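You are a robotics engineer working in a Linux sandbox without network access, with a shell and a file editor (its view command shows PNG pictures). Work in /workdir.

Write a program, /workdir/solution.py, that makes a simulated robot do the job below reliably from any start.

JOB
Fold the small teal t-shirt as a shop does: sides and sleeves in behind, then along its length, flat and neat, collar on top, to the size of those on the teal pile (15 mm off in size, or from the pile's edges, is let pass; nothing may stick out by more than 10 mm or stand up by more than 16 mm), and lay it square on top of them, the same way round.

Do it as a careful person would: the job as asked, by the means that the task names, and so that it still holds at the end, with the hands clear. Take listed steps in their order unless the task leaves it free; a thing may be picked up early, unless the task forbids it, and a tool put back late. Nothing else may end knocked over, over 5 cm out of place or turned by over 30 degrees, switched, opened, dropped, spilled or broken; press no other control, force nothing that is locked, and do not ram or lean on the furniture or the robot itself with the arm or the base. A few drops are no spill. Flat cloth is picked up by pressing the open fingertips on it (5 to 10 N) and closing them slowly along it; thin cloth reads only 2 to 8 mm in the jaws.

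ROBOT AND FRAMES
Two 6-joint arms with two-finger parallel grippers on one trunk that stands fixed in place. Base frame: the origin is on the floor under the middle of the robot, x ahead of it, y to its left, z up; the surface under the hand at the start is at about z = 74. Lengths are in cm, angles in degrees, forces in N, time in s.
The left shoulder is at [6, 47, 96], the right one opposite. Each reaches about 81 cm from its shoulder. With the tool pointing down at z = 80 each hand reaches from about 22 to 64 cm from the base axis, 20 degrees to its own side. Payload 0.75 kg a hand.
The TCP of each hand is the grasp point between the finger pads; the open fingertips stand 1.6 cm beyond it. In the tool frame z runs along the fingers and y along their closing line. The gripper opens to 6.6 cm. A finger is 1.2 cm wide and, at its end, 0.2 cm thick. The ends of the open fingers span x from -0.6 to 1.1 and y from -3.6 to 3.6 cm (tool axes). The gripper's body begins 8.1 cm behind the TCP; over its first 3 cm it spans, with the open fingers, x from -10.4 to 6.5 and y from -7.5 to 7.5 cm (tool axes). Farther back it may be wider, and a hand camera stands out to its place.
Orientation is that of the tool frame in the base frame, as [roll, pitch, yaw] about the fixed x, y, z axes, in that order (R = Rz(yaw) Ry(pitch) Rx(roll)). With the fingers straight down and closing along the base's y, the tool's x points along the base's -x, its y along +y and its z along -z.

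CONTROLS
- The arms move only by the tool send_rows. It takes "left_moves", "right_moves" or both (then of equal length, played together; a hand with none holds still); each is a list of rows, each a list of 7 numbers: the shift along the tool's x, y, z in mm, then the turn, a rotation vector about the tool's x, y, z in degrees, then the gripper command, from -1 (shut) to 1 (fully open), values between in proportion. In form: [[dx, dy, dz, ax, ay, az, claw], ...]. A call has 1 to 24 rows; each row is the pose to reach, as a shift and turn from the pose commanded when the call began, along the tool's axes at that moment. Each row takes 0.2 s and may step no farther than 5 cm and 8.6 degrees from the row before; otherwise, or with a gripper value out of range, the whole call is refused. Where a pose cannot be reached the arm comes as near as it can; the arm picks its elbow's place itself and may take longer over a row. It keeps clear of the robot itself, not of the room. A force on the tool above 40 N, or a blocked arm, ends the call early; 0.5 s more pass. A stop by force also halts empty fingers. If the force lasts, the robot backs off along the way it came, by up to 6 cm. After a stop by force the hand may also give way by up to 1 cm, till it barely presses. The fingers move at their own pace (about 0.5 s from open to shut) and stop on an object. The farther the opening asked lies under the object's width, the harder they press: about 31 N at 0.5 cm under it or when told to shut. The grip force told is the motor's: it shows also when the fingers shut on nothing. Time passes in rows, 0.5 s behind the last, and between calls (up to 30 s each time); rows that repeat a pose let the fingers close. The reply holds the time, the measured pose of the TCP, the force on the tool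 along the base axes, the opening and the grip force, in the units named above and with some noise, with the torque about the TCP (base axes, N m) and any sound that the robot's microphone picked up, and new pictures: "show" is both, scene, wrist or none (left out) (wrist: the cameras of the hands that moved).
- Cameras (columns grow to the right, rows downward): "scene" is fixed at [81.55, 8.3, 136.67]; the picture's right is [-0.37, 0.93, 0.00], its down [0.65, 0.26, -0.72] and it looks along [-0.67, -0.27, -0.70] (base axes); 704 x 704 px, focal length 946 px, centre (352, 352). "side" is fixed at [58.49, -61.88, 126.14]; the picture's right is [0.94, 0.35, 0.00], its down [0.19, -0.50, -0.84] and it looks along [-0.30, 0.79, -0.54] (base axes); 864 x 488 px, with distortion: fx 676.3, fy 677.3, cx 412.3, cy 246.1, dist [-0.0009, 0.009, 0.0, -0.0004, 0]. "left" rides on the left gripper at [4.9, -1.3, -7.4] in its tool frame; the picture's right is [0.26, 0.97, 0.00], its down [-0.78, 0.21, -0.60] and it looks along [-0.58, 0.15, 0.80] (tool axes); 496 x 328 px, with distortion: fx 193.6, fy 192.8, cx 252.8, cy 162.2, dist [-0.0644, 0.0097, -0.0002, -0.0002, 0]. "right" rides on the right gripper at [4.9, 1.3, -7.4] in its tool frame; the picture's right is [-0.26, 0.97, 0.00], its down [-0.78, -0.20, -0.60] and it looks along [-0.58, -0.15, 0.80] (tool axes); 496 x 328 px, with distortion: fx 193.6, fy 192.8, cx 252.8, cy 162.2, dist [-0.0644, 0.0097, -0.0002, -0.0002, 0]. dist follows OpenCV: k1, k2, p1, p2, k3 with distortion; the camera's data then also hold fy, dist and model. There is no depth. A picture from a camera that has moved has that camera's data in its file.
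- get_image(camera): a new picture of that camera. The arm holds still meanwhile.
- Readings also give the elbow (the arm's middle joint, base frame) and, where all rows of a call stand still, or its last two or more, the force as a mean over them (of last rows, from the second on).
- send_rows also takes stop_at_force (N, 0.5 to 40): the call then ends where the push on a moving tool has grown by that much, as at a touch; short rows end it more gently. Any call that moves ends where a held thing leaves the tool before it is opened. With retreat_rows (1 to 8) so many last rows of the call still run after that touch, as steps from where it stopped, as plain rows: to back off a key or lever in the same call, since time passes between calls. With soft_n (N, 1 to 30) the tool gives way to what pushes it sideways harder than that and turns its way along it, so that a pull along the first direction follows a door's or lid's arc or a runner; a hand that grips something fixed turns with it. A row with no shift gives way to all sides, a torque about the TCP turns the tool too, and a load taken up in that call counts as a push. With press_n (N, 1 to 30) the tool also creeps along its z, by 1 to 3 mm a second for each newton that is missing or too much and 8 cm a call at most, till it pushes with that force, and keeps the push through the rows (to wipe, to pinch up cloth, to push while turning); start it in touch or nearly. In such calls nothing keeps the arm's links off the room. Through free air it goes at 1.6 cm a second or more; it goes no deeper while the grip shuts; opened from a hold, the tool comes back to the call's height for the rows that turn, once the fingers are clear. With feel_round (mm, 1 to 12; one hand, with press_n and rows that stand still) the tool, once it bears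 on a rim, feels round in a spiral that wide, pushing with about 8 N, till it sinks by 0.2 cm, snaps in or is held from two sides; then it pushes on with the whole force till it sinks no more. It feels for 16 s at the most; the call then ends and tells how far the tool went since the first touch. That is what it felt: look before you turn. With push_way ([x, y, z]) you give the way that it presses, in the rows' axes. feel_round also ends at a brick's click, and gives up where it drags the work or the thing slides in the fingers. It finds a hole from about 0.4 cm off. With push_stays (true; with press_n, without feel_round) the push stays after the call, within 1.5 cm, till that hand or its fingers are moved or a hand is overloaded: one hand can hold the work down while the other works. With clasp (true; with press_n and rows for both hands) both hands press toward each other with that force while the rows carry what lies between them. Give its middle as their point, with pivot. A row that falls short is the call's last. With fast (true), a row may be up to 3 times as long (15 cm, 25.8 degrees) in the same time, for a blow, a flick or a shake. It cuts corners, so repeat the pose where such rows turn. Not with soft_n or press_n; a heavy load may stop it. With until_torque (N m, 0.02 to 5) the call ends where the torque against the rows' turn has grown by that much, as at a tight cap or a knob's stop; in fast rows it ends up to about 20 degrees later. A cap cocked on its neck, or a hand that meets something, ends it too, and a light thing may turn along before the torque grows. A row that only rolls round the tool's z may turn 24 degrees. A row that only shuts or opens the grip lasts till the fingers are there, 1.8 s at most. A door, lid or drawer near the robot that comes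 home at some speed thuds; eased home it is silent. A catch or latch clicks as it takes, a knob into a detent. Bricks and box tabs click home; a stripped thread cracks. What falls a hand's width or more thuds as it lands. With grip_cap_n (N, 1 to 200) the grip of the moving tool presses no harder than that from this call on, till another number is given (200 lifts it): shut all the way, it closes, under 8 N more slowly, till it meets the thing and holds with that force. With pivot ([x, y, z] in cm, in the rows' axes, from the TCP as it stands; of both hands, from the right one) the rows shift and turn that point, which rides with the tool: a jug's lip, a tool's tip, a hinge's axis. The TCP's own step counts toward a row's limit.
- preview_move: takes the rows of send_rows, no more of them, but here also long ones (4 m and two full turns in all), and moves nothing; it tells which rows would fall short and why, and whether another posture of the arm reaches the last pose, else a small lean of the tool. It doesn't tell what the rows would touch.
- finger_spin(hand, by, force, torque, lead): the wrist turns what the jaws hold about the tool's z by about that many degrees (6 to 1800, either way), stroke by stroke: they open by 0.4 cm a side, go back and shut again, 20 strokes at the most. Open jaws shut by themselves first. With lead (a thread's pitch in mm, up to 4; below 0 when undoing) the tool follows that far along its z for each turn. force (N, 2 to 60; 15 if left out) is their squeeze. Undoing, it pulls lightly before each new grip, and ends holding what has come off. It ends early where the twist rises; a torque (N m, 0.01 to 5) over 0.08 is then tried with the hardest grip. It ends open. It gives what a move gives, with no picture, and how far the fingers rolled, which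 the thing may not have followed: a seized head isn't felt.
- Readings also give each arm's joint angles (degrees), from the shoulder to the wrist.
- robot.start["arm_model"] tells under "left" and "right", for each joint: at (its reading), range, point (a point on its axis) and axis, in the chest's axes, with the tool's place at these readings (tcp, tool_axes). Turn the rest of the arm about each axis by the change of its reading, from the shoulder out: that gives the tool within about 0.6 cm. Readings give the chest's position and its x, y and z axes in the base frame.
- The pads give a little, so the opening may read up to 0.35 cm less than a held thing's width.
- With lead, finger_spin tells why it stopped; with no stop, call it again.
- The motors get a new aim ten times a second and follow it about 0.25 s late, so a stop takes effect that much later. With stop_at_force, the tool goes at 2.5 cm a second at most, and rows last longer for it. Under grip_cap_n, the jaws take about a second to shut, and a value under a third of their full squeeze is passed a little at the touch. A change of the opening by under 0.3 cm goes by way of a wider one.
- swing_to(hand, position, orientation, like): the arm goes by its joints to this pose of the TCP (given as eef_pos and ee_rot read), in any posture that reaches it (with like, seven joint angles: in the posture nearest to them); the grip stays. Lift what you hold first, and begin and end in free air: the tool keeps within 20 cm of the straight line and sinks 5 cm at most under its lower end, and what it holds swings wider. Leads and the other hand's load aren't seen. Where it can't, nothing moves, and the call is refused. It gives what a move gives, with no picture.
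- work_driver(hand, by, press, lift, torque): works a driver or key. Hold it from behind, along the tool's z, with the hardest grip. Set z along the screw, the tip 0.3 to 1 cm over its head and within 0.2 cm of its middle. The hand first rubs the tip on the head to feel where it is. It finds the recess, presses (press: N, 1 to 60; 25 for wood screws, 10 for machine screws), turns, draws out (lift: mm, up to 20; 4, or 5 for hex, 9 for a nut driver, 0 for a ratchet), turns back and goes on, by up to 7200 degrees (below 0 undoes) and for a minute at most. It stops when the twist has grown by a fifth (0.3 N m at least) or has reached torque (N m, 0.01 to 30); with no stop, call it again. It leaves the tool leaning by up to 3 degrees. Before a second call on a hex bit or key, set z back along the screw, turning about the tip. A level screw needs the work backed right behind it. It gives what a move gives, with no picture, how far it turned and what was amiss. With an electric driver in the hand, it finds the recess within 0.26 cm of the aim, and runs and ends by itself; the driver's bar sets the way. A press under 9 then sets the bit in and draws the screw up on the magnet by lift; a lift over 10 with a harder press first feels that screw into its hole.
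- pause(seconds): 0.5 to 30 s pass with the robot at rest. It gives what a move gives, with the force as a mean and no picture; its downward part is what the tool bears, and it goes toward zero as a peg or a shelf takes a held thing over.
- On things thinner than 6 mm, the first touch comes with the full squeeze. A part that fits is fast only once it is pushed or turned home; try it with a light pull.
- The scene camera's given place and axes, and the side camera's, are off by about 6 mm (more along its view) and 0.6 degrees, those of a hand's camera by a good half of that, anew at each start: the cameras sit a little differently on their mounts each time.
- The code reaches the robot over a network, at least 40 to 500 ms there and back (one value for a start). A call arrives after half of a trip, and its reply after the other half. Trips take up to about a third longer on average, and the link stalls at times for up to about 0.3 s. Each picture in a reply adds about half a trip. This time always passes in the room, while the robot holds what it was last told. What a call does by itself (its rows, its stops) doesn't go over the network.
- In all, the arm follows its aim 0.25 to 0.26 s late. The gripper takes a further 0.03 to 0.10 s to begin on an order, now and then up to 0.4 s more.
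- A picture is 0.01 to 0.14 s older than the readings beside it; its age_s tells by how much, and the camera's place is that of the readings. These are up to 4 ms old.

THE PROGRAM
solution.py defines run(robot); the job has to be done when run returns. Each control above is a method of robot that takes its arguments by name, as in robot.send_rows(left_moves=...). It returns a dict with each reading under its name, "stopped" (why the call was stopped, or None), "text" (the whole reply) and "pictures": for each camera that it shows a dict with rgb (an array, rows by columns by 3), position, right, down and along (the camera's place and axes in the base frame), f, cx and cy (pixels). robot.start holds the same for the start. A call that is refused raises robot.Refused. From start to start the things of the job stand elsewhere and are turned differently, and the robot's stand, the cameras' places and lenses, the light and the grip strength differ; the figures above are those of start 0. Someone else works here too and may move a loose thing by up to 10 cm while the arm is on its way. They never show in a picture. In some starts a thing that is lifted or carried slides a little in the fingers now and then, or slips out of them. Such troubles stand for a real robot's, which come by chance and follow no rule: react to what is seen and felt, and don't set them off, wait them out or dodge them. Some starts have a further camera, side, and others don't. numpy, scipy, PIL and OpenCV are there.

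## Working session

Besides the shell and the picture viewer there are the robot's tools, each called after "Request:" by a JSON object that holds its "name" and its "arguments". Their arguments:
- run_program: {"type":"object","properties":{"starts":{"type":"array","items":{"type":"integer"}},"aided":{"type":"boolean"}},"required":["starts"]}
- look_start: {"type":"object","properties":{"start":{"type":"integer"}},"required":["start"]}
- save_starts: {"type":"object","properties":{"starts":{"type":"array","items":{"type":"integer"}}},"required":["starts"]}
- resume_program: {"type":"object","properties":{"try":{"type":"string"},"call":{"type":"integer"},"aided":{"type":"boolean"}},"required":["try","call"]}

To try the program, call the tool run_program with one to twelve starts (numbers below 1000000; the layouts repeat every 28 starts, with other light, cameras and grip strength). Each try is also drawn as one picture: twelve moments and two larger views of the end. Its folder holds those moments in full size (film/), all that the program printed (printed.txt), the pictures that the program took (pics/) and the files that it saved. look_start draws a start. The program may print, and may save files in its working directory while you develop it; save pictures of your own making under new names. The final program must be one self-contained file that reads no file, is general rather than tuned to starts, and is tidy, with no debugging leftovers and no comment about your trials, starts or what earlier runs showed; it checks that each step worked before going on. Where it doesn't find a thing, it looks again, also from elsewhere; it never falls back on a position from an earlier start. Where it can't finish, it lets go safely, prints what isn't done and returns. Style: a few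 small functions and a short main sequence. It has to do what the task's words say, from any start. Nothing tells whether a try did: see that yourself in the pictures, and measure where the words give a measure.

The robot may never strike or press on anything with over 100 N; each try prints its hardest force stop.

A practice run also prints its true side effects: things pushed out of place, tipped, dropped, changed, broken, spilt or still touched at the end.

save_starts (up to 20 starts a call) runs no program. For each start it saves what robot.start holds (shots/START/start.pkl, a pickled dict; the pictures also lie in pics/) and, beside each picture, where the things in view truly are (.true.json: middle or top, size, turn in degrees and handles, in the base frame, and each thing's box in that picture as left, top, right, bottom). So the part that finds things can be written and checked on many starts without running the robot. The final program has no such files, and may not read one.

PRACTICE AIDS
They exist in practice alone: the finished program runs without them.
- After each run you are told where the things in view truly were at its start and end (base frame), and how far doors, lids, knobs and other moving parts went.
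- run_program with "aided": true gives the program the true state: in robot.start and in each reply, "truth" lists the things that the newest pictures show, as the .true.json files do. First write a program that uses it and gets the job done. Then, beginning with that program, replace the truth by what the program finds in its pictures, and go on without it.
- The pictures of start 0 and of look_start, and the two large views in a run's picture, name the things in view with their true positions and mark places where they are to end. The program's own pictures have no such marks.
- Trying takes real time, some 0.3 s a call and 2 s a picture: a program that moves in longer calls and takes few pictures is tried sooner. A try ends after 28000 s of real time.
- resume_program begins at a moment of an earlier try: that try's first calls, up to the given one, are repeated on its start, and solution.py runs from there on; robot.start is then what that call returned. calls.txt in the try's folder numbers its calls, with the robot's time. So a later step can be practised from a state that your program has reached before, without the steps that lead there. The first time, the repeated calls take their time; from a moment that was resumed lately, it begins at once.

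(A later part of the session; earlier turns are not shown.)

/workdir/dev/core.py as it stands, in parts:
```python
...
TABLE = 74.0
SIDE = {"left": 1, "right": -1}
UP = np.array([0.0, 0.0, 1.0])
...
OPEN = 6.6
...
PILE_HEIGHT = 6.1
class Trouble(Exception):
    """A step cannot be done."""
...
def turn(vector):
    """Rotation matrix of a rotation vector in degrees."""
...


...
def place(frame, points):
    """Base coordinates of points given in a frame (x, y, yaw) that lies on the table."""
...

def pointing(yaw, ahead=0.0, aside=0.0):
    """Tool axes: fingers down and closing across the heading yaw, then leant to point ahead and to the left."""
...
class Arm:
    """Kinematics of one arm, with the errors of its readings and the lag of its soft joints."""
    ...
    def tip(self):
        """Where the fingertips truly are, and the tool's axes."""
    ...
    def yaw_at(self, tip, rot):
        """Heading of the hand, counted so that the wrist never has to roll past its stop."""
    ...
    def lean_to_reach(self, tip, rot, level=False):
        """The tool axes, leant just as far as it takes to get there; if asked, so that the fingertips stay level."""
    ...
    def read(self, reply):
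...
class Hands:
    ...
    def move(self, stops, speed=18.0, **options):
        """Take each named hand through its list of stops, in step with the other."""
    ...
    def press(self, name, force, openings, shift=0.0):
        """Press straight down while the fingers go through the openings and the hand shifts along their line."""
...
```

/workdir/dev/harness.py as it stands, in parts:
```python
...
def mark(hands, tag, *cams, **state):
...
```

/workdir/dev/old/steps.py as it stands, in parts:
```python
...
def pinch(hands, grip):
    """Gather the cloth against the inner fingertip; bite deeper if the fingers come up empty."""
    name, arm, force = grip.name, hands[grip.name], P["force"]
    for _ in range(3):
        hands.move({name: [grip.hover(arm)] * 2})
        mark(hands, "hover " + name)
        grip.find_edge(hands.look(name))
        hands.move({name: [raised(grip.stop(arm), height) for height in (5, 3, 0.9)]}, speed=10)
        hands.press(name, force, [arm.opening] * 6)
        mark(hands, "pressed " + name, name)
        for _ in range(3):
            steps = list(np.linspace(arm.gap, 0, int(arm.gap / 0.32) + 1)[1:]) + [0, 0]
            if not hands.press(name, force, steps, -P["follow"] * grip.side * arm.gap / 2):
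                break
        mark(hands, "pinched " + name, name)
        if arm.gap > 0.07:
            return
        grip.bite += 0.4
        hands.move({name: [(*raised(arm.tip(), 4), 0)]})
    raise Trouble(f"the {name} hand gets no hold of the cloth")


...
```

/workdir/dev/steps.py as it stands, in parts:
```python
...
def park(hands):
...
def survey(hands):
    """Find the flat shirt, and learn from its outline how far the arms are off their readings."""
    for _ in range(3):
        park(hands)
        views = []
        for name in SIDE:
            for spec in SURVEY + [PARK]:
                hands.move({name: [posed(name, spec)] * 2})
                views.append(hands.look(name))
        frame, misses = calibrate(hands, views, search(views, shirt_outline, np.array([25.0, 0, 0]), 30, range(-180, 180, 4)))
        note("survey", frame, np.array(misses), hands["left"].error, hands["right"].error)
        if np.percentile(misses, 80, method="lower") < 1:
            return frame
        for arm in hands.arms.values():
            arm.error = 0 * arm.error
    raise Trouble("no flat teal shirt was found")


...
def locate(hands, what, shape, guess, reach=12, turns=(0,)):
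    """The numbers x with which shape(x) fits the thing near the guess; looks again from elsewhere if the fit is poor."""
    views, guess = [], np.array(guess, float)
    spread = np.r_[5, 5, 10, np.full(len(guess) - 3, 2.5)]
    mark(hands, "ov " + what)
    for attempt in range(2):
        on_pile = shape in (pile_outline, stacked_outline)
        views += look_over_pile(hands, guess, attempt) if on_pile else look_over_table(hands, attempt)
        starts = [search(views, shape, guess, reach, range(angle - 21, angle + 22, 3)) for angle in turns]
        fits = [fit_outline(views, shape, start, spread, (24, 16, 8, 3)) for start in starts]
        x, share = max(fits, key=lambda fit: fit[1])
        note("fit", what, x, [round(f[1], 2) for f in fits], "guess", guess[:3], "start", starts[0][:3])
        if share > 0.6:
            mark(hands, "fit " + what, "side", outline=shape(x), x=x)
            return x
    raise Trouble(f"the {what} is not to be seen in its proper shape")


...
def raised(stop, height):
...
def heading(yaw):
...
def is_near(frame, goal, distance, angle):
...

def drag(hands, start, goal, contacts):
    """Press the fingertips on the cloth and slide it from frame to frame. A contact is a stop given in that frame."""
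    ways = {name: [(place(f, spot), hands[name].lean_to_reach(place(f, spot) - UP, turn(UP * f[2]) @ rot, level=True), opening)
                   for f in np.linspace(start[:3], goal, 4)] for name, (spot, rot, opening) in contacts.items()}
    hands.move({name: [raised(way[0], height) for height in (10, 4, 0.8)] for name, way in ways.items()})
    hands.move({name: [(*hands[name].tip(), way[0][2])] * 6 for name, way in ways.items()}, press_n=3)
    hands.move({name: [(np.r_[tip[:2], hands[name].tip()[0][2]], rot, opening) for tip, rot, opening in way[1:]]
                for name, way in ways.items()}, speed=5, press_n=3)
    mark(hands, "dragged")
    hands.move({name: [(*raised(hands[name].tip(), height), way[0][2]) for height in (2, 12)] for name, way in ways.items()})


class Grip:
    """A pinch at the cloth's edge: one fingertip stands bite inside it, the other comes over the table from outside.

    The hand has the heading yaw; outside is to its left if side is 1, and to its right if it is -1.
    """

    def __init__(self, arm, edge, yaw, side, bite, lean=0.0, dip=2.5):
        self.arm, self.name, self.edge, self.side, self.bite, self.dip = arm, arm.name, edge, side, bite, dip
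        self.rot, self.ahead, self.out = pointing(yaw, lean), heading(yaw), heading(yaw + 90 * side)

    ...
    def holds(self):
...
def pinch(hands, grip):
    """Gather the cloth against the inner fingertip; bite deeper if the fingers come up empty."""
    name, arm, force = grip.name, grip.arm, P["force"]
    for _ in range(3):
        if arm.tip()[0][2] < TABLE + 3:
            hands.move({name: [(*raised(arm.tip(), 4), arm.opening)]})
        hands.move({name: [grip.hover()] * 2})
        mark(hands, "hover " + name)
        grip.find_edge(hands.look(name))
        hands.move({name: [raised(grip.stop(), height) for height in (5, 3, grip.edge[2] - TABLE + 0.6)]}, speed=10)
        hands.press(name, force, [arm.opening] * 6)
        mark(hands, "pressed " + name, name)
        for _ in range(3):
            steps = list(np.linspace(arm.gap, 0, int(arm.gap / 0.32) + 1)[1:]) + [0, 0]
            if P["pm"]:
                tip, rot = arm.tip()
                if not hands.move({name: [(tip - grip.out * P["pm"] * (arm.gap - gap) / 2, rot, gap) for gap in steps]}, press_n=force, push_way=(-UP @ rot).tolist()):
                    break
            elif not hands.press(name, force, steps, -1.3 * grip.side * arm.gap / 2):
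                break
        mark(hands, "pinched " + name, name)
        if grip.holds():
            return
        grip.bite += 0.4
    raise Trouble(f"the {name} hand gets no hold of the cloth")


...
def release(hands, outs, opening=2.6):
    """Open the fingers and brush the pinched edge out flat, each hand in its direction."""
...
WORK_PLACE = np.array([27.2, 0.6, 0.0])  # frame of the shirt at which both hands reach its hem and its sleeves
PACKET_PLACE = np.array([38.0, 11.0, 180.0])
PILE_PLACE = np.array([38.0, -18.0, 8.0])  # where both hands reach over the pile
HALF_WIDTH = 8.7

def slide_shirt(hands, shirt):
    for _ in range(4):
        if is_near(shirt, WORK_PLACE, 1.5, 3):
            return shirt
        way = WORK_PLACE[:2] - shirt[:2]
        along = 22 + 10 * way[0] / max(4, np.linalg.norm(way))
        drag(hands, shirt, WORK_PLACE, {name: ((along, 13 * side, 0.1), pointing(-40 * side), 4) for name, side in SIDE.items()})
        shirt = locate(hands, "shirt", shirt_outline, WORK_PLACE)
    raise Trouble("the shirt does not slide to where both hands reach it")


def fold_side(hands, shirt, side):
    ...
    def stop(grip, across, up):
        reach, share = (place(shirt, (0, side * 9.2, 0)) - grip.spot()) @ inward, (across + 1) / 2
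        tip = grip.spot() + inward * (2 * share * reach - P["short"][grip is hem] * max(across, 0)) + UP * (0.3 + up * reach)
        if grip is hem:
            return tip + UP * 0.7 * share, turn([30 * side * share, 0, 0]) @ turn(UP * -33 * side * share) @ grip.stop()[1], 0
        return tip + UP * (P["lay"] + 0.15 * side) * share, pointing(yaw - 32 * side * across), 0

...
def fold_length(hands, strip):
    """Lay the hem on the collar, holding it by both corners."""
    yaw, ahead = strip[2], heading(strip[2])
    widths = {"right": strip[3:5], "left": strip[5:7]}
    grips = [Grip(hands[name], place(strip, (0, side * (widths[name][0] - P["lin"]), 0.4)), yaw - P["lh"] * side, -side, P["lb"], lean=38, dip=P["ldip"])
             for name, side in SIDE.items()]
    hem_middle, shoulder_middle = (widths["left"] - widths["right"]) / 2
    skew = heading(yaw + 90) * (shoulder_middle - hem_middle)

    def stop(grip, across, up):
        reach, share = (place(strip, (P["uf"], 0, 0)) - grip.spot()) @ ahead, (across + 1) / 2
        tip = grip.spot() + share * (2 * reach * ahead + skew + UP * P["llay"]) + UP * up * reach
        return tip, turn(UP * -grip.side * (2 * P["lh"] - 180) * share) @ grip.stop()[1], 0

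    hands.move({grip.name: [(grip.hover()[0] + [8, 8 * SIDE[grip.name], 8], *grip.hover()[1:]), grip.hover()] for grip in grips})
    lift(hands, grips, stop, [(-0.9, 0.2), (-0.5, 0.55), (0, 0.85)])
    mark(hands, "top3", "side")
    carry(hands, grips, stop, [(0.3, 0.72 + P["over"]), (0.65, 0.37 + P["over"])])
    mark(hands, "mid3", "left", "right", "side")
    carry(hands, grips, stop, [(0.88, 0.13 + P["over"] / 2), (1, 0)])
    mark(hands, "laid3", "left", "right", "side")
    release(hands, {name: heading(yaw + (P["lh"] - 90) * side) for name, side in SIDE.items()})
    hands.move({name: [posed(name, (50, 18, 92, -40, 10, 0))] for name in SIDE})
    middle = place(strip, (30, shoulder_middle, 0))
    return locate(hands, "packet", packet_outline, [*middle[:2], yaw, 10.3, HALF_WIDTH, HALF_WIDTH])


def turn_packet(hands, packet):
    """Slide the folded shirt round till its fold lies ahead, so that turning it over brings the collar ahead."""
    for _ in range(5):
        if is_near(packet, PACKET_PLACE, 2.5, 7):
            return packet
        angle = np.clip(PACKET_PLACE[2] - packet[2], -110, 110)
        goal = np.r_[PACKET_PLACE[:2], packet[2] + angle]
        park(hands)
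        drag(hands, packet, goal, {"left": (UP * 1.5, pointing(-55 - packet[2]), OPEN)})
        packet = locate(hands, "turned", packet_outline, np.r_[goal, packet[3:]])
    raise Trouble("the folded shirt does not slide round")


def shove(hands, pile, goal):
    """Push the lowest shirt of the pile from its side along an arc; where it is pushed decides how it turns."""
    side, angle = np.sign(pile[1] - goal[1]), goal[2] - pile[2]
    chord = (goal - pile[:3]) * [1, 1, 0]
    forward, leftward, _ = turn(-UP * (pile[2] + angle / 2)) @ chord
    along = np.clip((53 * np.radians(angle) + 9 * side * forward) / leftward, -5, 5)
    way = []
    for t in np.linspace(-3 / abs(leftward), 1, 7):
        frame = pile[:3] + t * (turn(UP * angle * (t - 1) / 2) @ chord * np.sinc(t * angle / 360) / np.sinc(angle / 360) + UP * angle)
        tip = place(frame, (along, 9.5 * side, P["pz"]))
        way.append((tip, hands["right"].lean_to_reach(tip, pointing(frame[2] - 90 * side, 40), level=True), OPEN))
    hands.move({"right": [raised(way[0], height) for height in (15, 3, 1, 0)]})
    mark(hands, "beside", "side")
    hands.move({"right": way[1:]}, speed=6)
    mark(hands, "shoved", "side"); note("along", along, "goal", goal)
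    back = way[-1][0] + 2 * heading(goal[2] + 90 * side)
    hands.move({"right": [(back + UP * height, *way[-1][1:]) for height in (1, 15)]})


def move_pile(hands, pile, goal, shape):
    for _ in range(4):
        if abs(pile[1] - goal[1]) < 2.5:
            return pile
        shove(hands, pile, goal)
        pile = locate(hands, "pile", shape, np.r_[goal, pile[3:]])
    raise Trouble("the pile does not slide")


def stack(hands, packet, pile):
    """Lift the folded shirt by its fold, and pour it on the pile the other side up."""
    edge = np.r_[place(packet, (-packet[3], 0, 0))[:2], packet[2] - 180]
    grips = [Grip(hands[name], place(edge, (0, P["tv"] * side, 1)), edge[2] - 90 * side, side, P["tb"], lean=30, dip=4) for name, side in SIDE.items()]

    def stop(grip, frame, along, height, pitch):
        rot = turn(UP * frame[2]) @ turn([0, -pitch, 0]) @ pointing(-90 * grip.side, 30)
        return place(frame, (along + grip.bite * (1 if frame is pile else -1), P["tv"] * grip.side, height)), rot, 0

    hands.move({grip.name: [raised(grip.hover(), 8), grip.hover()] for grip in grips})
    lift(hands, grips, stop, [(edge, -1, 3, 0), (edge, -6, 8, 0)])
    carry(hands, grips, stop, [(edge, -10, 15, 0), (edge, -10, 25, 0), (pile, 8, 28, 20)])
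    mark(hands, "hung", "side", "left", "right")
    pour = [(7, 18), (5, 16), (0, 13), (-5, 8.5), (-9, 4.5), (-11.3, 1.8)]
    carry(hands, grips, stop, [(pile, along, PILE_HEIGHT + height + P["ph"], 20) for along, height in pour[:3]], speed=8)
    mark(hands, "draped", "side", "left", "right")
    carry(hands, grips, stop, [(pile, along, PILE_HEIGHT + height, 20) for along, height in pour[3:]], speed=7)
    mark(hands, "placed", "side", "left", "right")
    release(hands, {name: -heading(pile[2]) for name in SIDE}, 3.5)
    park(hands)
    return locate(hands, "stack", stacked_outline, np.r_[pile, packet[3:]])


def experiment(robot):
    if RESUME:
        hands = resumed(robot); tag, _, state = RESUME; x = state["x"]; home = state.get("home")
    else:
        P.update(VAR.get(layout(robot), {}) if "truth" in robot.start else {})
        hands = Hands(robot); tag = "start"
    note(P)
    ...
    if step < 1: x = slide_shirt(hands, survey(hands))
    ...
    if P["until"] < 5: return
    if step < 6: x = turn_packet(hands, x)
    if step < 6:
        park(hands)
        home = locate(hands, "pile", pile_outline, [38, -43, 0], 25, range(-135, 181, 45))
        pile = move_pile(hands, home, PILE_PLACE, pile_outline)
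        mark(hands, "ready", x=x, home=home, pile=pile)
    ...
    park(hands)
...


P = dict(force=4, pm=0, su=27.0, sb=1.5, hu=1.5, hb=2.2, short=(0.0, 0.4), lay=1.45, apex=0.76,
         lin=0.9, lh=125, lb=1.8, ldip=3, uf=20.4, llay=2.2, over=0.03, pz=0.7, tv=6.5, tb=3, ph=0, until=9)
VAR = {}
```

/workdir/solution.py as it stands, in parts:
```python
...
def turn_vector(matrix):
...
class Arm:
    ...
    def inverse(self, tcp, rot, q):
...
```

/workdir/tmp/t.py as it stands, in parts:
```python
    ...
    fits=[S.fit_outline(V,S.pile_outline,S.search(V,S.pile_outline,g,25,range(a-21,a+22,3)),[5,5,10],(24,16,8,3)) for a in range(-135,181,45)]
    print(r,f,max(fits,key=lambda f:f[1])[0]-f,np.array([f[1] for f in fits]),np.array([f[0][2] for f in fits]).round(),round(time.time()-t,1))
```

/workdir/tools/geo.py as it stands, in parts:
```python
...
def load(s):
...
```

View /workdir/tmp/a.png

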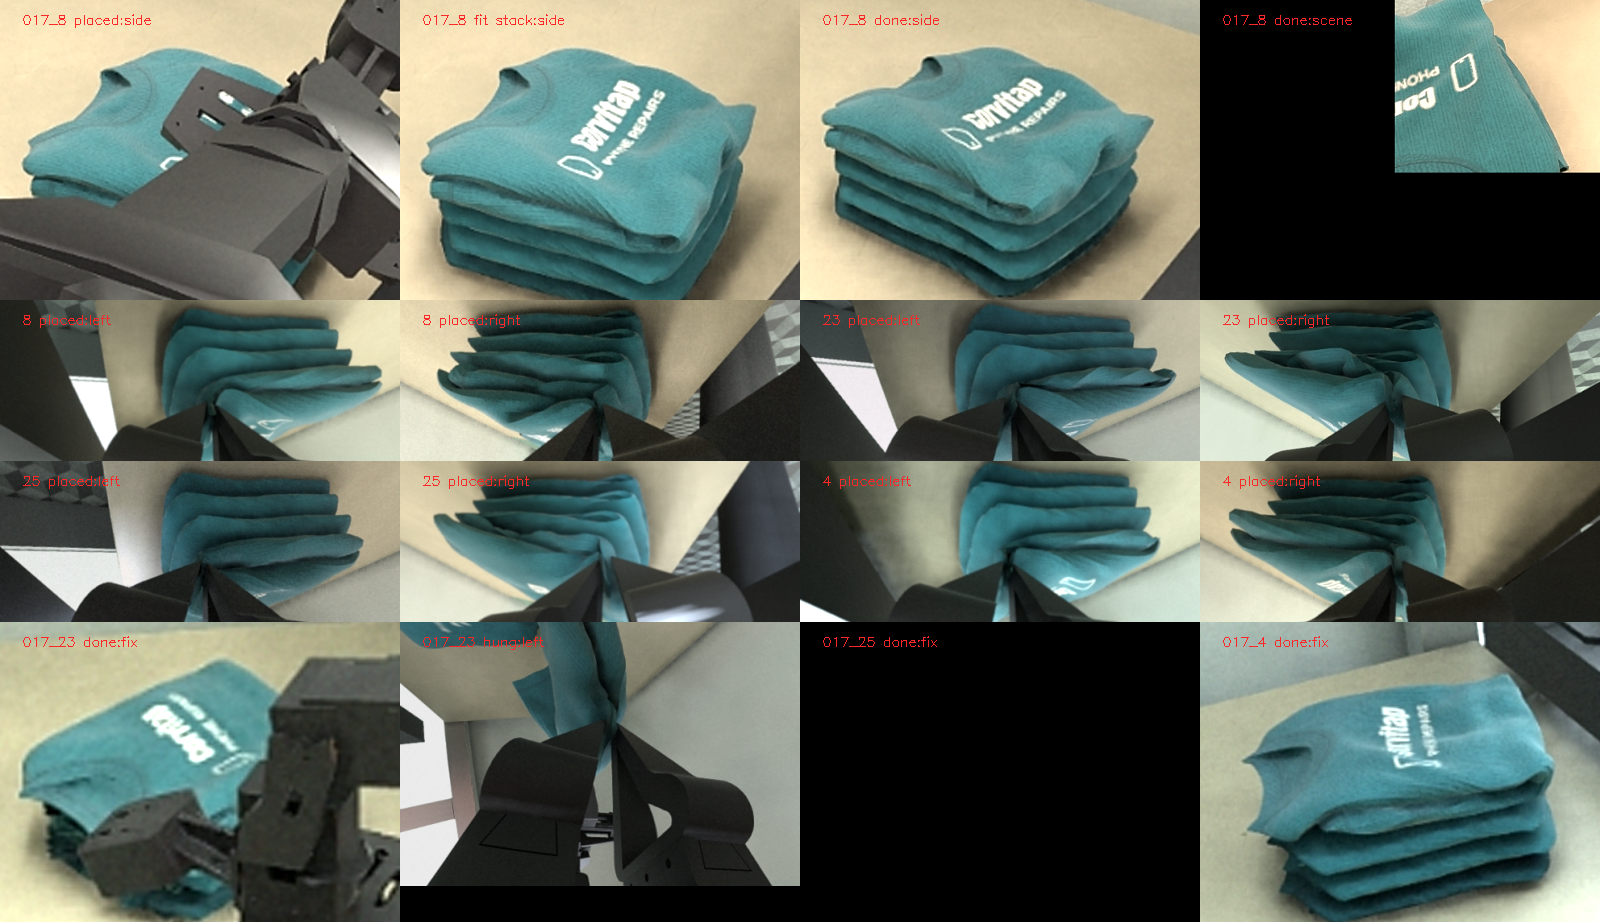

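```bash
cd /workdir && cat > tools/shoves.py <<'E'
import sys,pickle,re,numpy as np
sys.path[:0]=['/workdir/dev','/workdir/tools']
import core as C
np.set_printoptions(precision=1,suppress=True,linewidth=200,floatmode='fixed')
def arm(d): a=C.Arm.__new__(C.Arm); a.__dict__.update(d); return a
for s in sys.argv[2].split(','):
    d=f'/workdir/runs/{sys.argv[1]}_start{s}/'; log=pickle.load(open(d+'log.pkl','rb')); T={}; prev=None; first=None; tip=None
    al=re.findall(r'along ([-\d.]+) goal (.*)',open(d+'notes.txt').read()); out=[]
    for l in log:
        if l[0]=='call':
            if 'clock' in l[3]: F=l[3]
            for t in l[3].get('truth') or []:
                if 'folded' in t['name']: T[round((t['centre'][2]-75)/2)]=np.r_[t['centre'][:2],t['yaw']+90]
        if l[0]=='state' and l[1]=='shoved': n=l[4].get('name','right'); tip=arm(l[3][n]).tip()[0]; f=np.array(F[n+'_wrist_force'])
        if l[0]=='state' and l[1] in('fit pile','fit stack'):
            rel=C.turn(-C.UP*T[2][2])@(T[min(T)]-T[2]); first=rel if first is None else first
            if tip is not None:
                a,g=al.pop(0); out.append(f"u {a} tip {C.turn(-C.UP*T[2][2])@(tip-np.r_[T[2][:2],74])} F{np.linalg.norm(f):.0f} miss {T[2]-eval(g)}"); tip=None
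    if first is not None: print(s,' | '.join(out),'skew',rel-first)
E
python tools/shoves.py 017 8,5,0,23,20,25,27,22,4,16; grep -B1 -A1 "stopped in" runs/017_start23/notes.txt | sed -E 's/ l \[.* r \[/ r [/' | cut -c1-220
```

```text
8 u -0.98 tip [ 1.9 -9.7  0.6] F7 miss [-2.7 -0.6  2.0] | u 1.35 tip [-0.2  8.6  0.5] F6 miss [ 1.2  1.2 -0.8] skew [-0.1  0.3  1.0]
5 u 4.58 tip [ 1.0 -9.4  0.9] F6 miss [3.9 0.0 2.0] | u -0.54 tip [-1.1  9.7  0.6] F17 miss [-0.5  1.1 -3.4] skew [-0.2  0.2  1.0]
0 u 2.52 tip [ 0.7 -9.2  0.9] F5 miss [ 2.0 -0.2  1.0] | u -0.6 tip [0.2 9.0 0.4] F12 miss [-0.8  0.7 -1.9] skew [-0.4  0.3  0.0]
23 u -4.43 tip [-3.4 -9.8  0.8] F4 miss [-0.4 -2.1  4.0] | u 1.51 tip [-2.7  9.1  0.8] F8 miss [ 2.9  3.3 -2.3] skew [-0.3  0.0  1.0]
20 u -1.69 tip [ 0.5 -9.1  0.7] F7 miss [-2.0 -0.9  1.0] | u 2.67 tip [-0.6  9.0  0.5] F9 miss [ 3.1  0.5 -2.8] skew [-0.3  0.1  2.0]
25 u 1.35 tip [-0.3 -8.9  0.5] F11 miss [ 1.6 -0.2  1.0] | u -1.3 tip [-1.0  9.2  0.7] F12 miss [-1.0  0.0 -4.0] skew [-0.5  0.7  2.0]
27 u -3.85 tip [ 1.2 -9.2  0.9] F7 miss [-5.5 -1.1  4.0] | u 2.23 tip [-3.2  8.8  0.7] F9 miss [ 4.5  2.2 -3.0] skew [-0.2  0.4  3.0]
22 u -1.4 tip [ 0.6 -8.9  0.9] F9 miss [-1.8 -1.0  2.0] | u 1.48 tip [-2.6  9.2  0.7] F10 miss [ 3.8  0.4 -2.4] skew [-0.3  0.6  1.0]
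4 u -0.13 tip [ 2.3 -9.1  0.8] F9 miss [-2.0 -1.0  1.0] | u 1.88 tip [1.3 9.7 0.5] F14 miss [ 0.1  0.3 -2.4] skew [-0.2  0.4  2.0]
16 u 1.45 tip [ 1.1 -8.9  0.6] F10 miss [ 0.5 -0.8  1.0] | u -0.7 tip [-0.0  9.3  0.5] F13 miss [-1.3  0.6 -3.6] skew [-0.3  0.1  3.0]
[178 1496s]       truth [[30.1, 15.5, 74.6], [32.1, 5.3, 75.0], [35.3, 15.5, 75.3], [36.0, 6.4, 75.2]] [28.4, 12.1, 74.2] 78.4
[179 1508s] !! stopped in row 24 (right hand): the force on the tool passed its limit at 40 N (the readings are from after the stop); the commanded pose is now the measured one []
[180 1510s] shoved t 269.0 r [36.35, -30.35, 74.79] err [0.0, 0.0, 0.0] gap 6.59 Fz 2.3
```

```bash
cd /workdir && for s in 8 0 23 25 11 4 20; do echo $s $(grep -A1 -E "\] (fit side-1|fit side1) t" runs/017_start$s/notes.txt | grep truth | sed -E 's/.*truth//; s/\]\] \[.*\]/]]/'); done; python tools/show.py tmp/a.png 4 400 x 017_8 'laid:side@29,-6,75,7' 'fit side-1:side@29,-6,75,7' 'fit side-1:side@54,0,75,11' 'fit side1:side@54,0,75,11' 'fit side1:side@31,0,75,11' 'laid3:side@60,0,77,14' 'fit packet:side@57,0,75,14' 'fit turned+:side@38,11,75,14' 'laid:left' 'laid+:right' 'pinched left++:left' 'laid3:left'
```

```text
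8 [[28.1, -5.2, 75.6], [25.2, 12.8, 74.3], [54.9, 23.0, 74.1], [55.6, 6.1, 75.6]] 76.7 [[27.8, -4.4, 75.5], [26.9, 2.3, 75.7], [55.9, -5.1, 76.5], [55.3, 5.9, 75.4]] 76.9
0 [[27.9, -4.8, 75.0], [25.6, 13.3, 74.4], [55.8, 22.7, 74.2], [55.6, 5.4, 75.6]] 76.5 [[27.2, -4.0, 74.9], [27.2, 2.5, 75.8], [56.3, -5.8, 76.4], [55.4, 2.9, 75.7]] 76.9
23 [[28.4, -3.3, 75.2], [26.8, 15.0, 74.2], [56.8, 24.0, 74.2], [57.0, 6.7, 76.1]] 77.0 [[28.1, -3.3, 75.2], [28.5, 5.0, 75.6], [56.9, -4.2, 76.4], [56.5, 4.3, 75.9]] 77.0
25 [[29.0, -5.4, 75.0], [26.5, 12.8, 74.2], [56.4, 22.6, 74.1], [56.5, 6.3, 75.6]] 76.4 [[28.6, -4.9, 74.9], [28.7, 3.0, 75.9], [57.3, -5.9, 76.8], [56.2, 6.4, 75.2]] 76.8
11 [[28.4, -4.8, 75.7], [25.7, 14.0, 74.4], [55.9, 23.2, 74.1], [57.2, 6.0, 75.3]] 77.1 [[28.0, -4.2, 75.7], [27.1, 3.6, 75.2], [55.3, -5.0, 76.5], [56.9, 6.2, 75.0]] 77.1
4 [[26.9, -4.9, 75.4], [25.7, 14.4, 74.2], [56.3, 22.5, 74.2], [56.3, 5.1, 75.5]] 76.4 [[26.5, -3.9, 75.4], [27.1, 3.8, 75.8], [55.9, -6.2, 75.8], [55.9, 3.7, 75.8]] 76.3
20 [[27.6, -5.3, 75.1], [25.3, 12.8, 74.2], [55.3, 22.1, 74.1], [54.7, 6.2, 75.5]] 76.6 [[27.2, -6.3, 75.1], [26.5, 2.6, 76.2], [55.7, -6.0, 76.3], [54.1, 6.2, 75.4]] 76.7
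```

View /workdir/tmp/a.png

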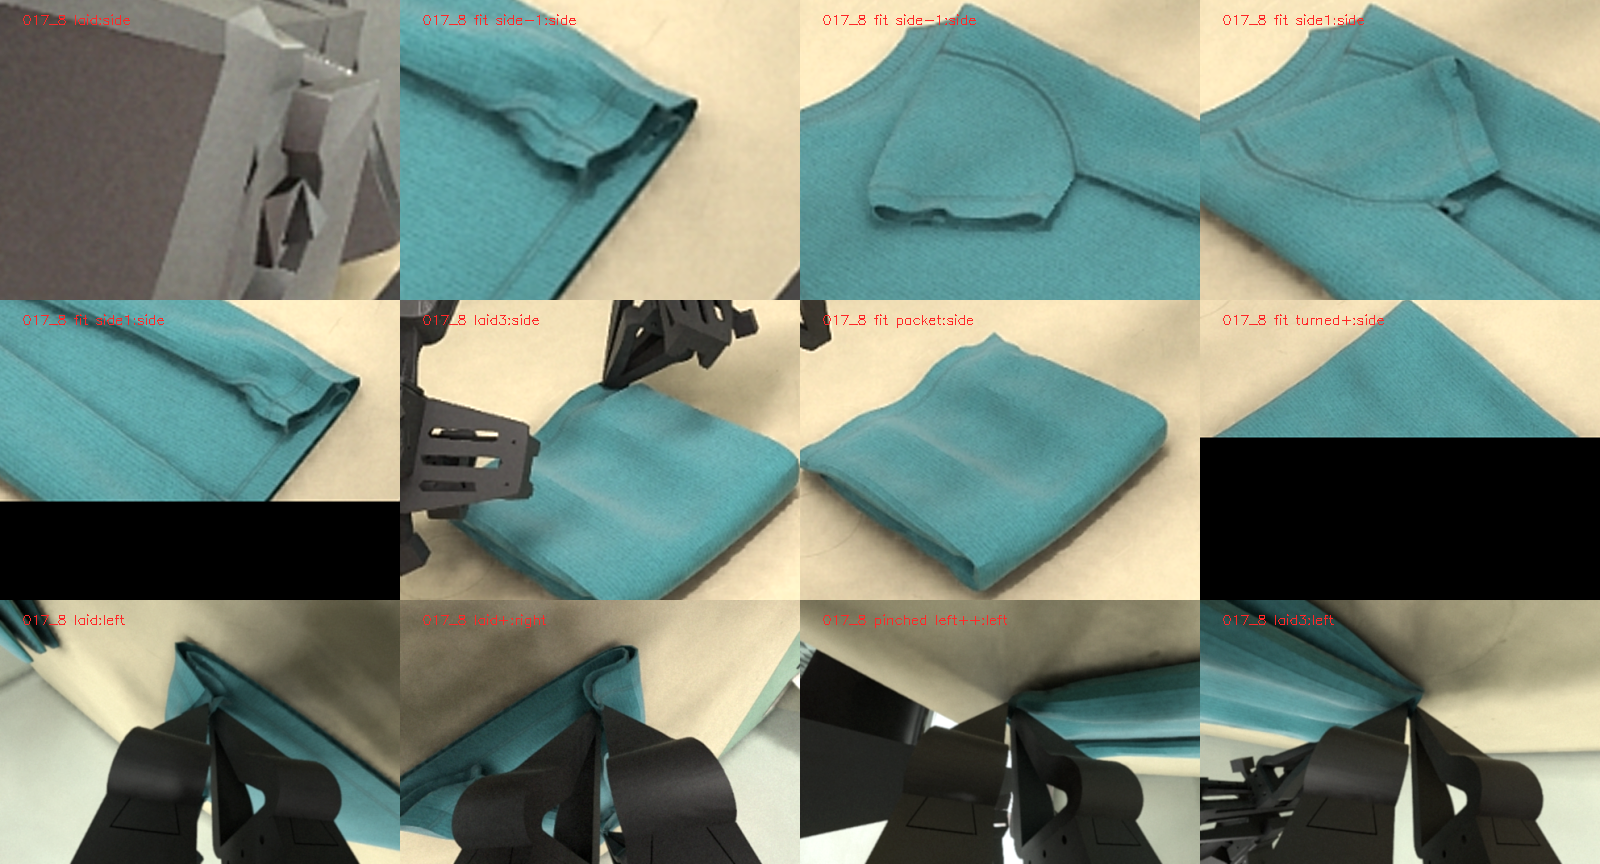

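```bash
cd /workdir && python - <<'E'
s=open('dev/steps.py').read()
def swap(start,end,new):
    global s
    a=s.index(start); b=s.index(end,a); s=s[:a]+new+s[b:]
def rep(a,b):
    global s
    assert a in s,a; s=s.replace(a,b)
swap('def drag(','class Grip','''def drag(hands, start, goal, contacts):
    """Press the fingertips on the cloth, slide it to the goal, then turn it; gives the frame that the hands got to.

    A contact is a stop in the cloth's frame.
    """
    ways = {name: [(place(f, spot), hands[name].lean_to_reach(place(f, spot) - 2 * UP, turn(UP * f[2]) @ rot, level=True), opening)
                   for f in (start, np.r_[goal[:2], start[2]], goal)] for name, (spot, rot, opening) in contacts.items()}
    hands.move({name: [raised(way[0], height) for height in (10, 4, 0.8)] for name, way in ways.items()})
    hands.move({name: [(*hands[name].tip(), way[0][2])] * 6 for name, way in ways.items()}, press_n=3)
    hands.move({name: [(np.r_[tip[:2], hands[name].tip()[0][2]], rot, opening) for tip, rot, opening in way[1:]]
                for name, way in ways.items()}, speed=5, press_n=3)
    mark(hands, "dragged")
    left = hands["left"]
    yaw = start[2] + left.yaw_at(*left.tip()) - left.yaw_at(*ways["left"][0][:2])
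    reached = np.r_[place((*left.tip()[0][:2], yaw), -np.array(contacts["left"][0]))[:2], yaw]
    hands.move({name: [(*raised(hands[name].tip(), height), way[0][2]) for height in (2, 12)] for name, way in ways.items()})
    return reached


''')
swap('            if P["pm"]:','        mark(hands, "pinched','''            if not hands.press(name, force, steps, -P["follow"] * grip.side * arm.gap / 2):
                break
''')
rep('bite, lean=0.0, dip=2.5):','bite, least=0.12, lean=0.0, dip=2.5):')
rep('''        self.rot, self.ahead, self.out = pointing''','''        self.least = least
        self.rot, self.ahead, self.out = pointing''')
rep('''        if grip.holds():
            return
        grip.bite += 0.4
    raise Trouble(f"the {name} hand gets no hold of the cloth")''','''        if grip.holds() and (arm.gap >= grip.least or attempt > 1):
            return
        grip.bite += 0.4
    raise Trouble(f"the {name} hand gets no hold of the cloth")''')
rep('''    for _ in range(3):
        if arm.tip()[0][2] < TABLE + 3:
            hands.move({name: [(*raised(arm.tip(), 4), arm.opening)]})
''','''    for attempt in range(4):
        if arm.tip()[0][2] < TABLE + 3:
            hands.move({name: [(*raised(arm.tip(), 1), 0)] * 2})
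            release(hands, {name: grip.out})
''')
rep('''        drag(hands, shirt, WORK_PLACE, {name: ((along, 13 * side, 0.1), pointing(-40 * side), 4) for name, side in SIDE.items()})
        shirt = locate(hands, "shirt", shirt_outline, WORK_PLACE)''','''        contacts = {name: ((along, 13 * side, 0.1), pointing(-40 * side), 4) for name, side in SIDE.items()}
        shirt = locate(hands, "shirt", shirt_outline, drag(hands, shirt, WORK_PLACE, contacts))''')
rep('side * 9.2, 0))','side * P["fold"], 0))')
rep('P["lb"], lean=38','P["lb"], 0.17, lean=38'); rep('P["tb"], lean=30','P["tb"], 0.33, lean=30')
rep('''        drag(hands, packet, goal, {"left": (UP * 1.5, pointing(-55 - packet[2]), OPEN)})
        packet = locate(hands, "turned", packet_outline, np.r_[goal, packet[3:]])''','''        reached = drag(hands, packet, goal, {"left": (UP * 1.5, pointing(-50 - packet[2]), OPEN)})
        packet = locate(hands, "turned", packet_outline, np.r_[reached, packet[3:]])''')
swap('def shove(','    hands.move({"right": [raised(way[0], height) for height in (15, 3, 1, 0)]})','''def travel(pile, goal):
    """How far the pile goes toward its collar and to its left, and how far it turns, on an arc to the goal."""
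    return turn(-UP * (pile[2] + goal[2]) / 2) @ (goal - pile[:3])


def shared_place(pile):
    """The frame within reach of both hands to which the pile is shoved most easily."""
    places = [np.array([x, -18.0, yaw]) for x in range(36, 43) for yaw in range(-6, 21, 2)]
    return min(places, key=lambda goal: abs(travel(pile, goal)[0]) + 0.3 * abs(goal[0] - 38) + 0.05 * abs(goal[2] - 8))


def shove(hands, pile, goal):
    """Push the lowest shirt of the pile from its side along an arc, allowing for the fingers' slip along that side."""
    forward, leftward, angle = travel(pile, goal)
    side, slip = -np.sign(leftward), np.clip(0.6 * forward, -3.5, 3.5)
    along = np.clip((53 * np.radians(angle) + 9 * side * forward) / leftward - slip / 2, -5, 5)
    way = []
    for t in np.linspace(-3 / abs(leftward), 1, 7):
        chord = turn(UP * angle * (t - 1) / 2) @ (goal - pile[:3]) * np.sinc(t * angle / 360) / np.sinc(angle / 360)
        frame = pile[:3] + t * np.r_[chord[:2], angle]
        tip = place(frame, (along + t * slip, 9 * side, P["pz"]))
        way.append((tip, hands["right"].lean_to_reach(tip, pointing(frame[2] - 90 * side, 40), level=True), OPEN))
''')
rep('''        if abs(pile[1] - goal[1]) < 2.5:
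            return pile
        shove(hands, pile, goal)
        pile = locate(hands, "pile", shape, np.r_[goal, pile[3:]])''','''        if is_near(pile, goal, 3, 12):
            return pile
        aim = goal if abs(goal[1] - pile[1]) > 2 * abs(goal[0] - pile[0]) else np.r_[place(goal, (0, 12 * np.sign(-30 - goal[1]), 0))[:2], goal[2]]
        shove(hands, pile, aim)
        pile = locate(hands, "pile", shape, np.r_[aim, pile[3:]])''')
rep('move_pile(hands, home, PILE_PLACE, pile_outline)','move_pile(hands, home, shared_place(home), pile_outline)')
rep('PILE_PLACE = np.array([38.0, -18.0, 8.0])  # where both hands reach over the pile\n','')
rep('''    pour = [(7, 18), (5, 16), (0, 13), (-5, 8.5), (-9, 4.5), (-11.3, 1.8)]''','''    pour = [(7, 18), (5, 16), (0, 13), (-5, 8.5 + P["ph"]), (-9, 4.5 + P["ph"] / 2), (P["end"], P["eh"])]''')
rep('''PILE_HEIGHT + height, 20) for along, height in pour[3:]]''','''PILE_HEIGHT + height, P["pitch"]) for along, height in pour[3:]]''')
rep('''    release(hands, {name: -heading(pile[2]) for name in SIDE}, 3.5)
''','''    release(hands, {name: -heading(pile[2]) for name in SIDE}, 3.5)
    profile(hands, pile, PILE_HEIGHT, "poured")
    pat(hands, pile, PILE_HEIGHT, P["pats"])
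    profile(hands, pile, PILE_HEIGHT, "patted")
''')
rep('''def experiment(''','''def profile(hands, frame, base, tag):
    hands.move({n: [(place(frame, (0, s * v, base + h)), pointing(frame[2] - 90 * s, lean), OPEN) for v, h, lean in ((11, 10, 40), (14, 4, 62), (14, 4, 62))] for n, s in SIDE.items()})
    mark(hands, tag, "left", "right", "side", frame=frame, base=base)
    hands.move({n: [(place(frame, (-4, s * 11, base + 9)), pointing(frame[2] - 90 * s, 40), OPEN)] for n, s in SIDE.items()})


def pat(hands, frame, base, spots):
    for u, v, opening in spots:
        stops = {n: (place(frame, (u, s * v, base + 1.8)), pointing(frame[2] - 90 * s, 45), opening) for n, s in SIDE.items()}
        hands.move({n: [raised(stop, 4), stop] for n, stop in stops.items()}, speed=8)
        for n in SIDE: hands.press(n, 3, [opening] * 8)
        mark(hands, "pat")
        hands.move({n: [raised(stop, 4)] for n, stop in stops.items()}, speed=8)


def experiment(''')
rep('''    if step < 6:
        park(hands)''','''    if step < 6:
        f = np.r_[x[:2], x[2] - 180]; profile(hands, f, 0, "table")
        if P["tpats"]: pat(hands, f, 0, P["tpats"]); profile(hands, f, 0, "ironed"); x = locate(hands, "turned", packet_outline, x)
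        park(hands)''')
rep('[round(f[1], 2) for f in fits]','np.array([f[1] for f in fits])')
swap('P = dict(','VAR = {}','''P = dict(force=4, follow=1.3, fold=9.6, su=27.5, sb=1.5, hu=1.5, hb=2.2, short=(0.0, 0.4), lay=1.45, apex=0.76,
         lin=1.5, lh=108, lb=2.1, ldip=3, uf=20.4, llay=2.2, over=0.08, pz=1.1, tv=6.5, tb=3, ph=-0.7, end=-11, eh=1.8, pitch=20, until=9,
         pats=[(-7.5, 7.0, 2), (-7.5, 4, 2)], tpats=[])
''')
open('dev/steps.py','w').write(s)
E
cat > dev/v18.py <<'E'
T = [(7.5, 6.5, 2), (7.5, 3.5, 2), (0, 5, 3), (-6.5, 4, 2)]
VAR = {8: dict(pitch=35), 5: dict(hb=1.8, tb=2.3), 0: dict(tpats=T), 15: dict(hb=1.8, hu=2.0, tb=4), 23: dict(follow=1.6, tv=7.3), 20: dict(hb=1.8, tpats=T, pitch=35),
       25: dict(sb=1.3, eh=3), 27: dict(follow=1.0, tv=5.5), 11: dict(force=3, end=-12), 22: dict(hu=1.0, lh=115, tb=2.3, pitch=35), 4: dict(sb=2.0, tpats=T, tb=4), 12: dict(hb=2.6, lb=1.8, pitch=0)}
E
python tools/build.py v18 && time (python tools/dry.py 8 15 23 20 & python tools/dry.py 25 27 22 12; wait) 2>&1 | tail -20
```

```text
8 sim time 381 [255 12s] Traceback (most recent call la top = stack(hands, x, pile) | carry(hands, grips, stop, [(pile, along, PILE_HEIGHT + height, P["pitch"]) for along, height in pour[3:]], speed=7) | if not follow(hands, grips, stop, points, speed): | halted = hands.move(ways, speed=speed) | aims = {name: np.array([self[name].aim] + self[name].aims_for(paths[name])) for name in stops} | before, q = q, self.joints_for(tip, rot, q) | raise Trouble(f"the {self.name} arm has no posture for {tip.round()}") | sol.Trouble: the right arm has no posture for [ 35. -24.  88.] | 
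15 sim time 471 [305 15s]       pile [[42.1, -48.8, 79.1 
23 sim time 380 [255 13s] Traceback (most recent call la top = stack(hands, x, pile) | carry(hands, grips, stop, [(pile, along, PILE_HEIGHT + height, P["pitch"]) for along, height in pour[3:]], speed=7) | if not follow(hands, grips, stop, points, speed): | halted = hands.move(ways, speed=speed) | aims = {name: np.array([self[name].aim] + self[name].aims_for(paths[name])) for name in stops} | before, q = q, self.joints_for(tip, rot, q) | raise Trouble(f"the {self.name} arm has no posture for {tip.round()}") | sol.Trouble: the right arm has no posture for [ 28. -25.  82.] | 
20 sim time 432 [285 13s] Traceback (most recent call la top = stack(hands, x, pile) | carry(hands, grips, stop, [(pile, along, PILE_HEIGHT + height, P["pitch"]) for along, height in pour[3:]], speed=7) | if not follow(hands, grips, stop, points, speed): | halted = hands.move(ways, speed=speed) | aims = {name: np.array([self[name].aim] + self[name].aims_for(paths[name])) for name in stops} | before, q = q, self.joints_for(tip, rot, q) | raise Trouble(f"the {self.name} arm has no posture for {tip.round()}") | sol.Trouble: the right arm has no posture for [ 34. -24.  88.] | 
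25 sim time 465 [305 14s]       pile [[50.4, -49.1, 79.1 
27 sim time 385 [256 14s] Traceback (most recent call la top = stack(hands, x, pile) | carry(hands, grips, stop, [(pile, along, PILE_HEIGHT + height, P["pitch"]) for along, height in pour[3:]], speed=7) | if not follow(hands, grips, stop, points, speed): | halted = hands.move(ways, speed=speed) | aims = {name: np.array([self[name].aim] + self[name].aims_for(paths[name])) for name in stops} | before, q = q, self.joints_for(tip, rot, q) | raise Trouble(f"the {self.name} arm has no posture for {tip.round()}") | sol.Trouble: the right arm has no posture for [ 28. -23.  82.] | 
22 sim time 384 [256 12s] Traceback (most recent call la top = stack(hands, x, pile) | carry(hands, grips, stop, [(pile, along, PILE_HEIGHT + height, P["pitch"]) for along, height in pour[3:]], speed=7) | if not follow(hands, grips, stop, points, speed): | halted = hands.move(ways, speed=speed) | aims = {name: np.array([self[name].aim] + self[name].aims_for(paths[name])) for name in stops} | before, q = q, self.joints_for(tip, rot, q) | raise Trouble(f"the {self.name} arm has no posture for {tip.round()}") | sol.Trouble: the right arm has no posture for [ 34. -24.  88.] | 
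12 sim time 458 [303 13s]       pile [[45.5, -37.9, 79.1 
real	0m55.815s
user	1m38.865s
sys	0m4.432s
```

```bash
cd /workdir && cat > tmp/t.py <<'E'
import sys,pickle,time,numpy as np
sys.path[:0]=['/workdir/dev','/workdir','/workdir/tools']
import solution as S
from geo import load
np.set_printoptions(precision=0,suppress=True,linewidth=200)
st,_=load(0); A={n:S.Arm(n,st) for n in S.SIDE}; print(A['right'].limits.T)
print([np.round(S.Arm('left',load(i)[0]).points[1],1).tolist() for i in (0,5,9,17)])
def ev(pile,lean,pitch,n):
    a=A[n]; s=S.SIDE[n]; q=a.q; worst=(99,0,0); ex=0
    for i,(u,h) in enumerate([(11,28),(10,24),(3,19),(-2,14),(-8,8),(-11,9),(-11,14)]):
        tip=S.place(pile,(u,6.5*s,h)); r0=S.turn(S.UP*pile[2])@S.turn([0,-pitch*min(1,i/4),0])@S.pointing(-90*s,lean); r=a.lean_to_reach(tip,r0); ex=max(ex,np.linalg.norm(S.turn_vector(r@r0.T)))
        q=a.inverse(tip-r@S.TIP,r,q); m=np.minimum(q-a.limits[:,0],a.limits[:,1]-q); worst=min(worst,(round(m.min()),int(m.argmin()),i))
    return worst,round(ex)
for lean,pitch in ((30,0),(30,20),(30,35),(20,35)):
  print('lean',lean,'pitch',pitch)
  for x,y in ((35,-18),(38,-18),(42,-18),(38,-15),(42,-15)):
    print(x,y,[(yaw,ev((x,y,yaw),lean,pitch,'right')[0],ev((x,y,yaw),lean,pitch,'left')[1]) for yaw in (-8,6,20)])
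E
python tmp/t.py
```

```text
[[-175. -104.    2. -175. -105. -175.]
 [ 175.   70.  178.  175.  126.  175.]]
[[6.0, 47.0, 96.0], [6.0, 47.0, 96.0], [6.0, 47.0, 96.0], [6.0, 47.0, 96.0]]
lean 30 pitch 0
35 -18 [(-8, (29, 2, 5), 30), (6, (32, 2, 5), 17), (20, (36, 4, 0), 7)]
38 -18 [(-8, (33, 2, 5), 36), (6, (37, 2, 5), 23), (20, (31, 4, 0), 11)]
42 -18 [(-8, (40, 2, 5), 46), (6, (37, 4, 0), 30), (20, (28, 4, 0), 18)]
38 -15 [(-8, (37, 2, 5), 29), (6, (40, 2, 5), 16), (20, (31, 4, 0), 5)]
42 -15 [(-8, (43, 2, 5), 38), (6, (37, 1, 0), 24), (20, (27, 1, 1), 12)]
lean 30 pitch 20
35 -18 [(-8, (21, 2, 5), 30), (6, (13, 5, 4), 17), (20, (15, 5, 4), 7)]
38 -18 [(-8, (-48, 5, 6), 36), (6, (18, 5, 4), 23), (20, (18, 5, 4), 11)]
42 -18 [(-8, (14, 5, 4), 46), (6, (24, 5, 4), 30), (20, (21, 5, 5), 18)]
38 -15 [(-8, (-70, 5, 5), 29), (6, (21, 5, 4), 16), (20, (22, 5, 4), 5)]
42 -15 [(-8, (-58, 5, 6), 38), (6, (28, 5, 4), 24), (20, (25, 5, 5), 12)]
lean 30 pitch 35
35 -18 [(-8, (18, 2, 5), 30), (6, (-56, 5, 5), 17), (20, (-33, 5, 4), 7)]
38 -18 [(-8, (20, 2, 5), 36), (6, (-48, 5, 5), 23), (20, (-28, 5, 4), 11)]
42 -18 [(-8, (24, 2, 5), 46), (6, (-39, 5, 5), 30), (20, (-21, 5, 4), 18)]
38 -15 [(-8, (25, 2, 5), 29), (6, (-55, 5, 5), 16), (20, (-28, 5, 4), 5)]
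42 -15 [(-8, (29, 2, 5), 38), (6, (-44, 5, 5), 24), (20, (-21, 5, 5), 12)]
lean 20 pitch 35
35 -18 [(-8, (24, 2, 5), 37), (6, (9, 5, 6), 26), (20, (-43, 5, 4), 16)]
38 -18 [(-8, (26, 2, 5), 43), (6, (-2, 5, 6), 31), (20, (-35, 5, 4), 21)]
42 -18 [(-8, (30, 2, 5), 53), (6, (26, 2, 5), 39), (20, (-24, 5, 4), 27)]
38 -15 [(-8, (32, 2, 5), 36), (6, (11, 5, 6), 25), (20, (-39, 5, 5), 15)]
42 -15 [(-8, (35, 2, 5), 44), (6, (-7, 5, 6), 32), (20, (-26, 5, 5), 21)]
```

```bash
cd /workdir && python - <<'E'
s=open('dev/steps.py').read()
s=s.replace('np.array([x, -18.0, yaw]) for x in range(36, 43) for yaw in range(-6, 21, 2)','np.array([x, -17.0, yaw]) for x in range(36, 43) for yaw in range(0, 21, 2)')
s=s.replace('(pile, 8, 28, 20)','(pile, 8, 28, 0)').replace('height + P["ph"], 20)','height + P["ph"], 0)').replace('pitch=20,','pitch=0,')
open('dev/steps.py','w').write(s)
s=open('dev/v18.py').read()
s=s.replace('pitch=35','pitch=12').replace('pitch=0','pitch=20')
open('dev/v18.py','w').write(s)
E
python tools/build.py v18 && time (python tools/dry.py 8 15 23 20 5 0 & python tools/dry.py 25 27 22 12 11 4; wait) 2>&1 | cut -c1-700
```

```text
25 sim time 467 [305 10s]       pile [[50.4, -49.1, 79.1 
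27 sim time 465 [305 11s]       pile [[32.7, -47.5, 79.1 
22 sim time 464 [305 12s]       pile [[34.7, -52.2, 79.1 
12 sim time 458 [303 12s]       pile [[45.5, -37.9, 79.1 
11 sim time 459 [304 14s]       pile [[29.6, -37.3, 79.1 
4 sim time 513 [332 14s]       pile [[33.9, -37.0, 79.1 
8 sim time 459 [303 10s]       pile [[35.0, -37.4, 79.1 
15 sim time 470 [305 12s]       pile [[42.1, -48.8, 79.1 
23 sim time 458 [303 12s]       pile [[39.6, -36.6, 79.1 
20 sim time 510 [334 14s]       pile [[31.5, -41.1, 79.1 
5 sim time 455 [303 14s]       pile [[44.8, -35.6, 79.1 
0 sim time 517 [334 16s]       pile [[43.7, -49.2, 79.1 
real	1m19.934s
user	2m24.770s
sys	0m4.623s
```

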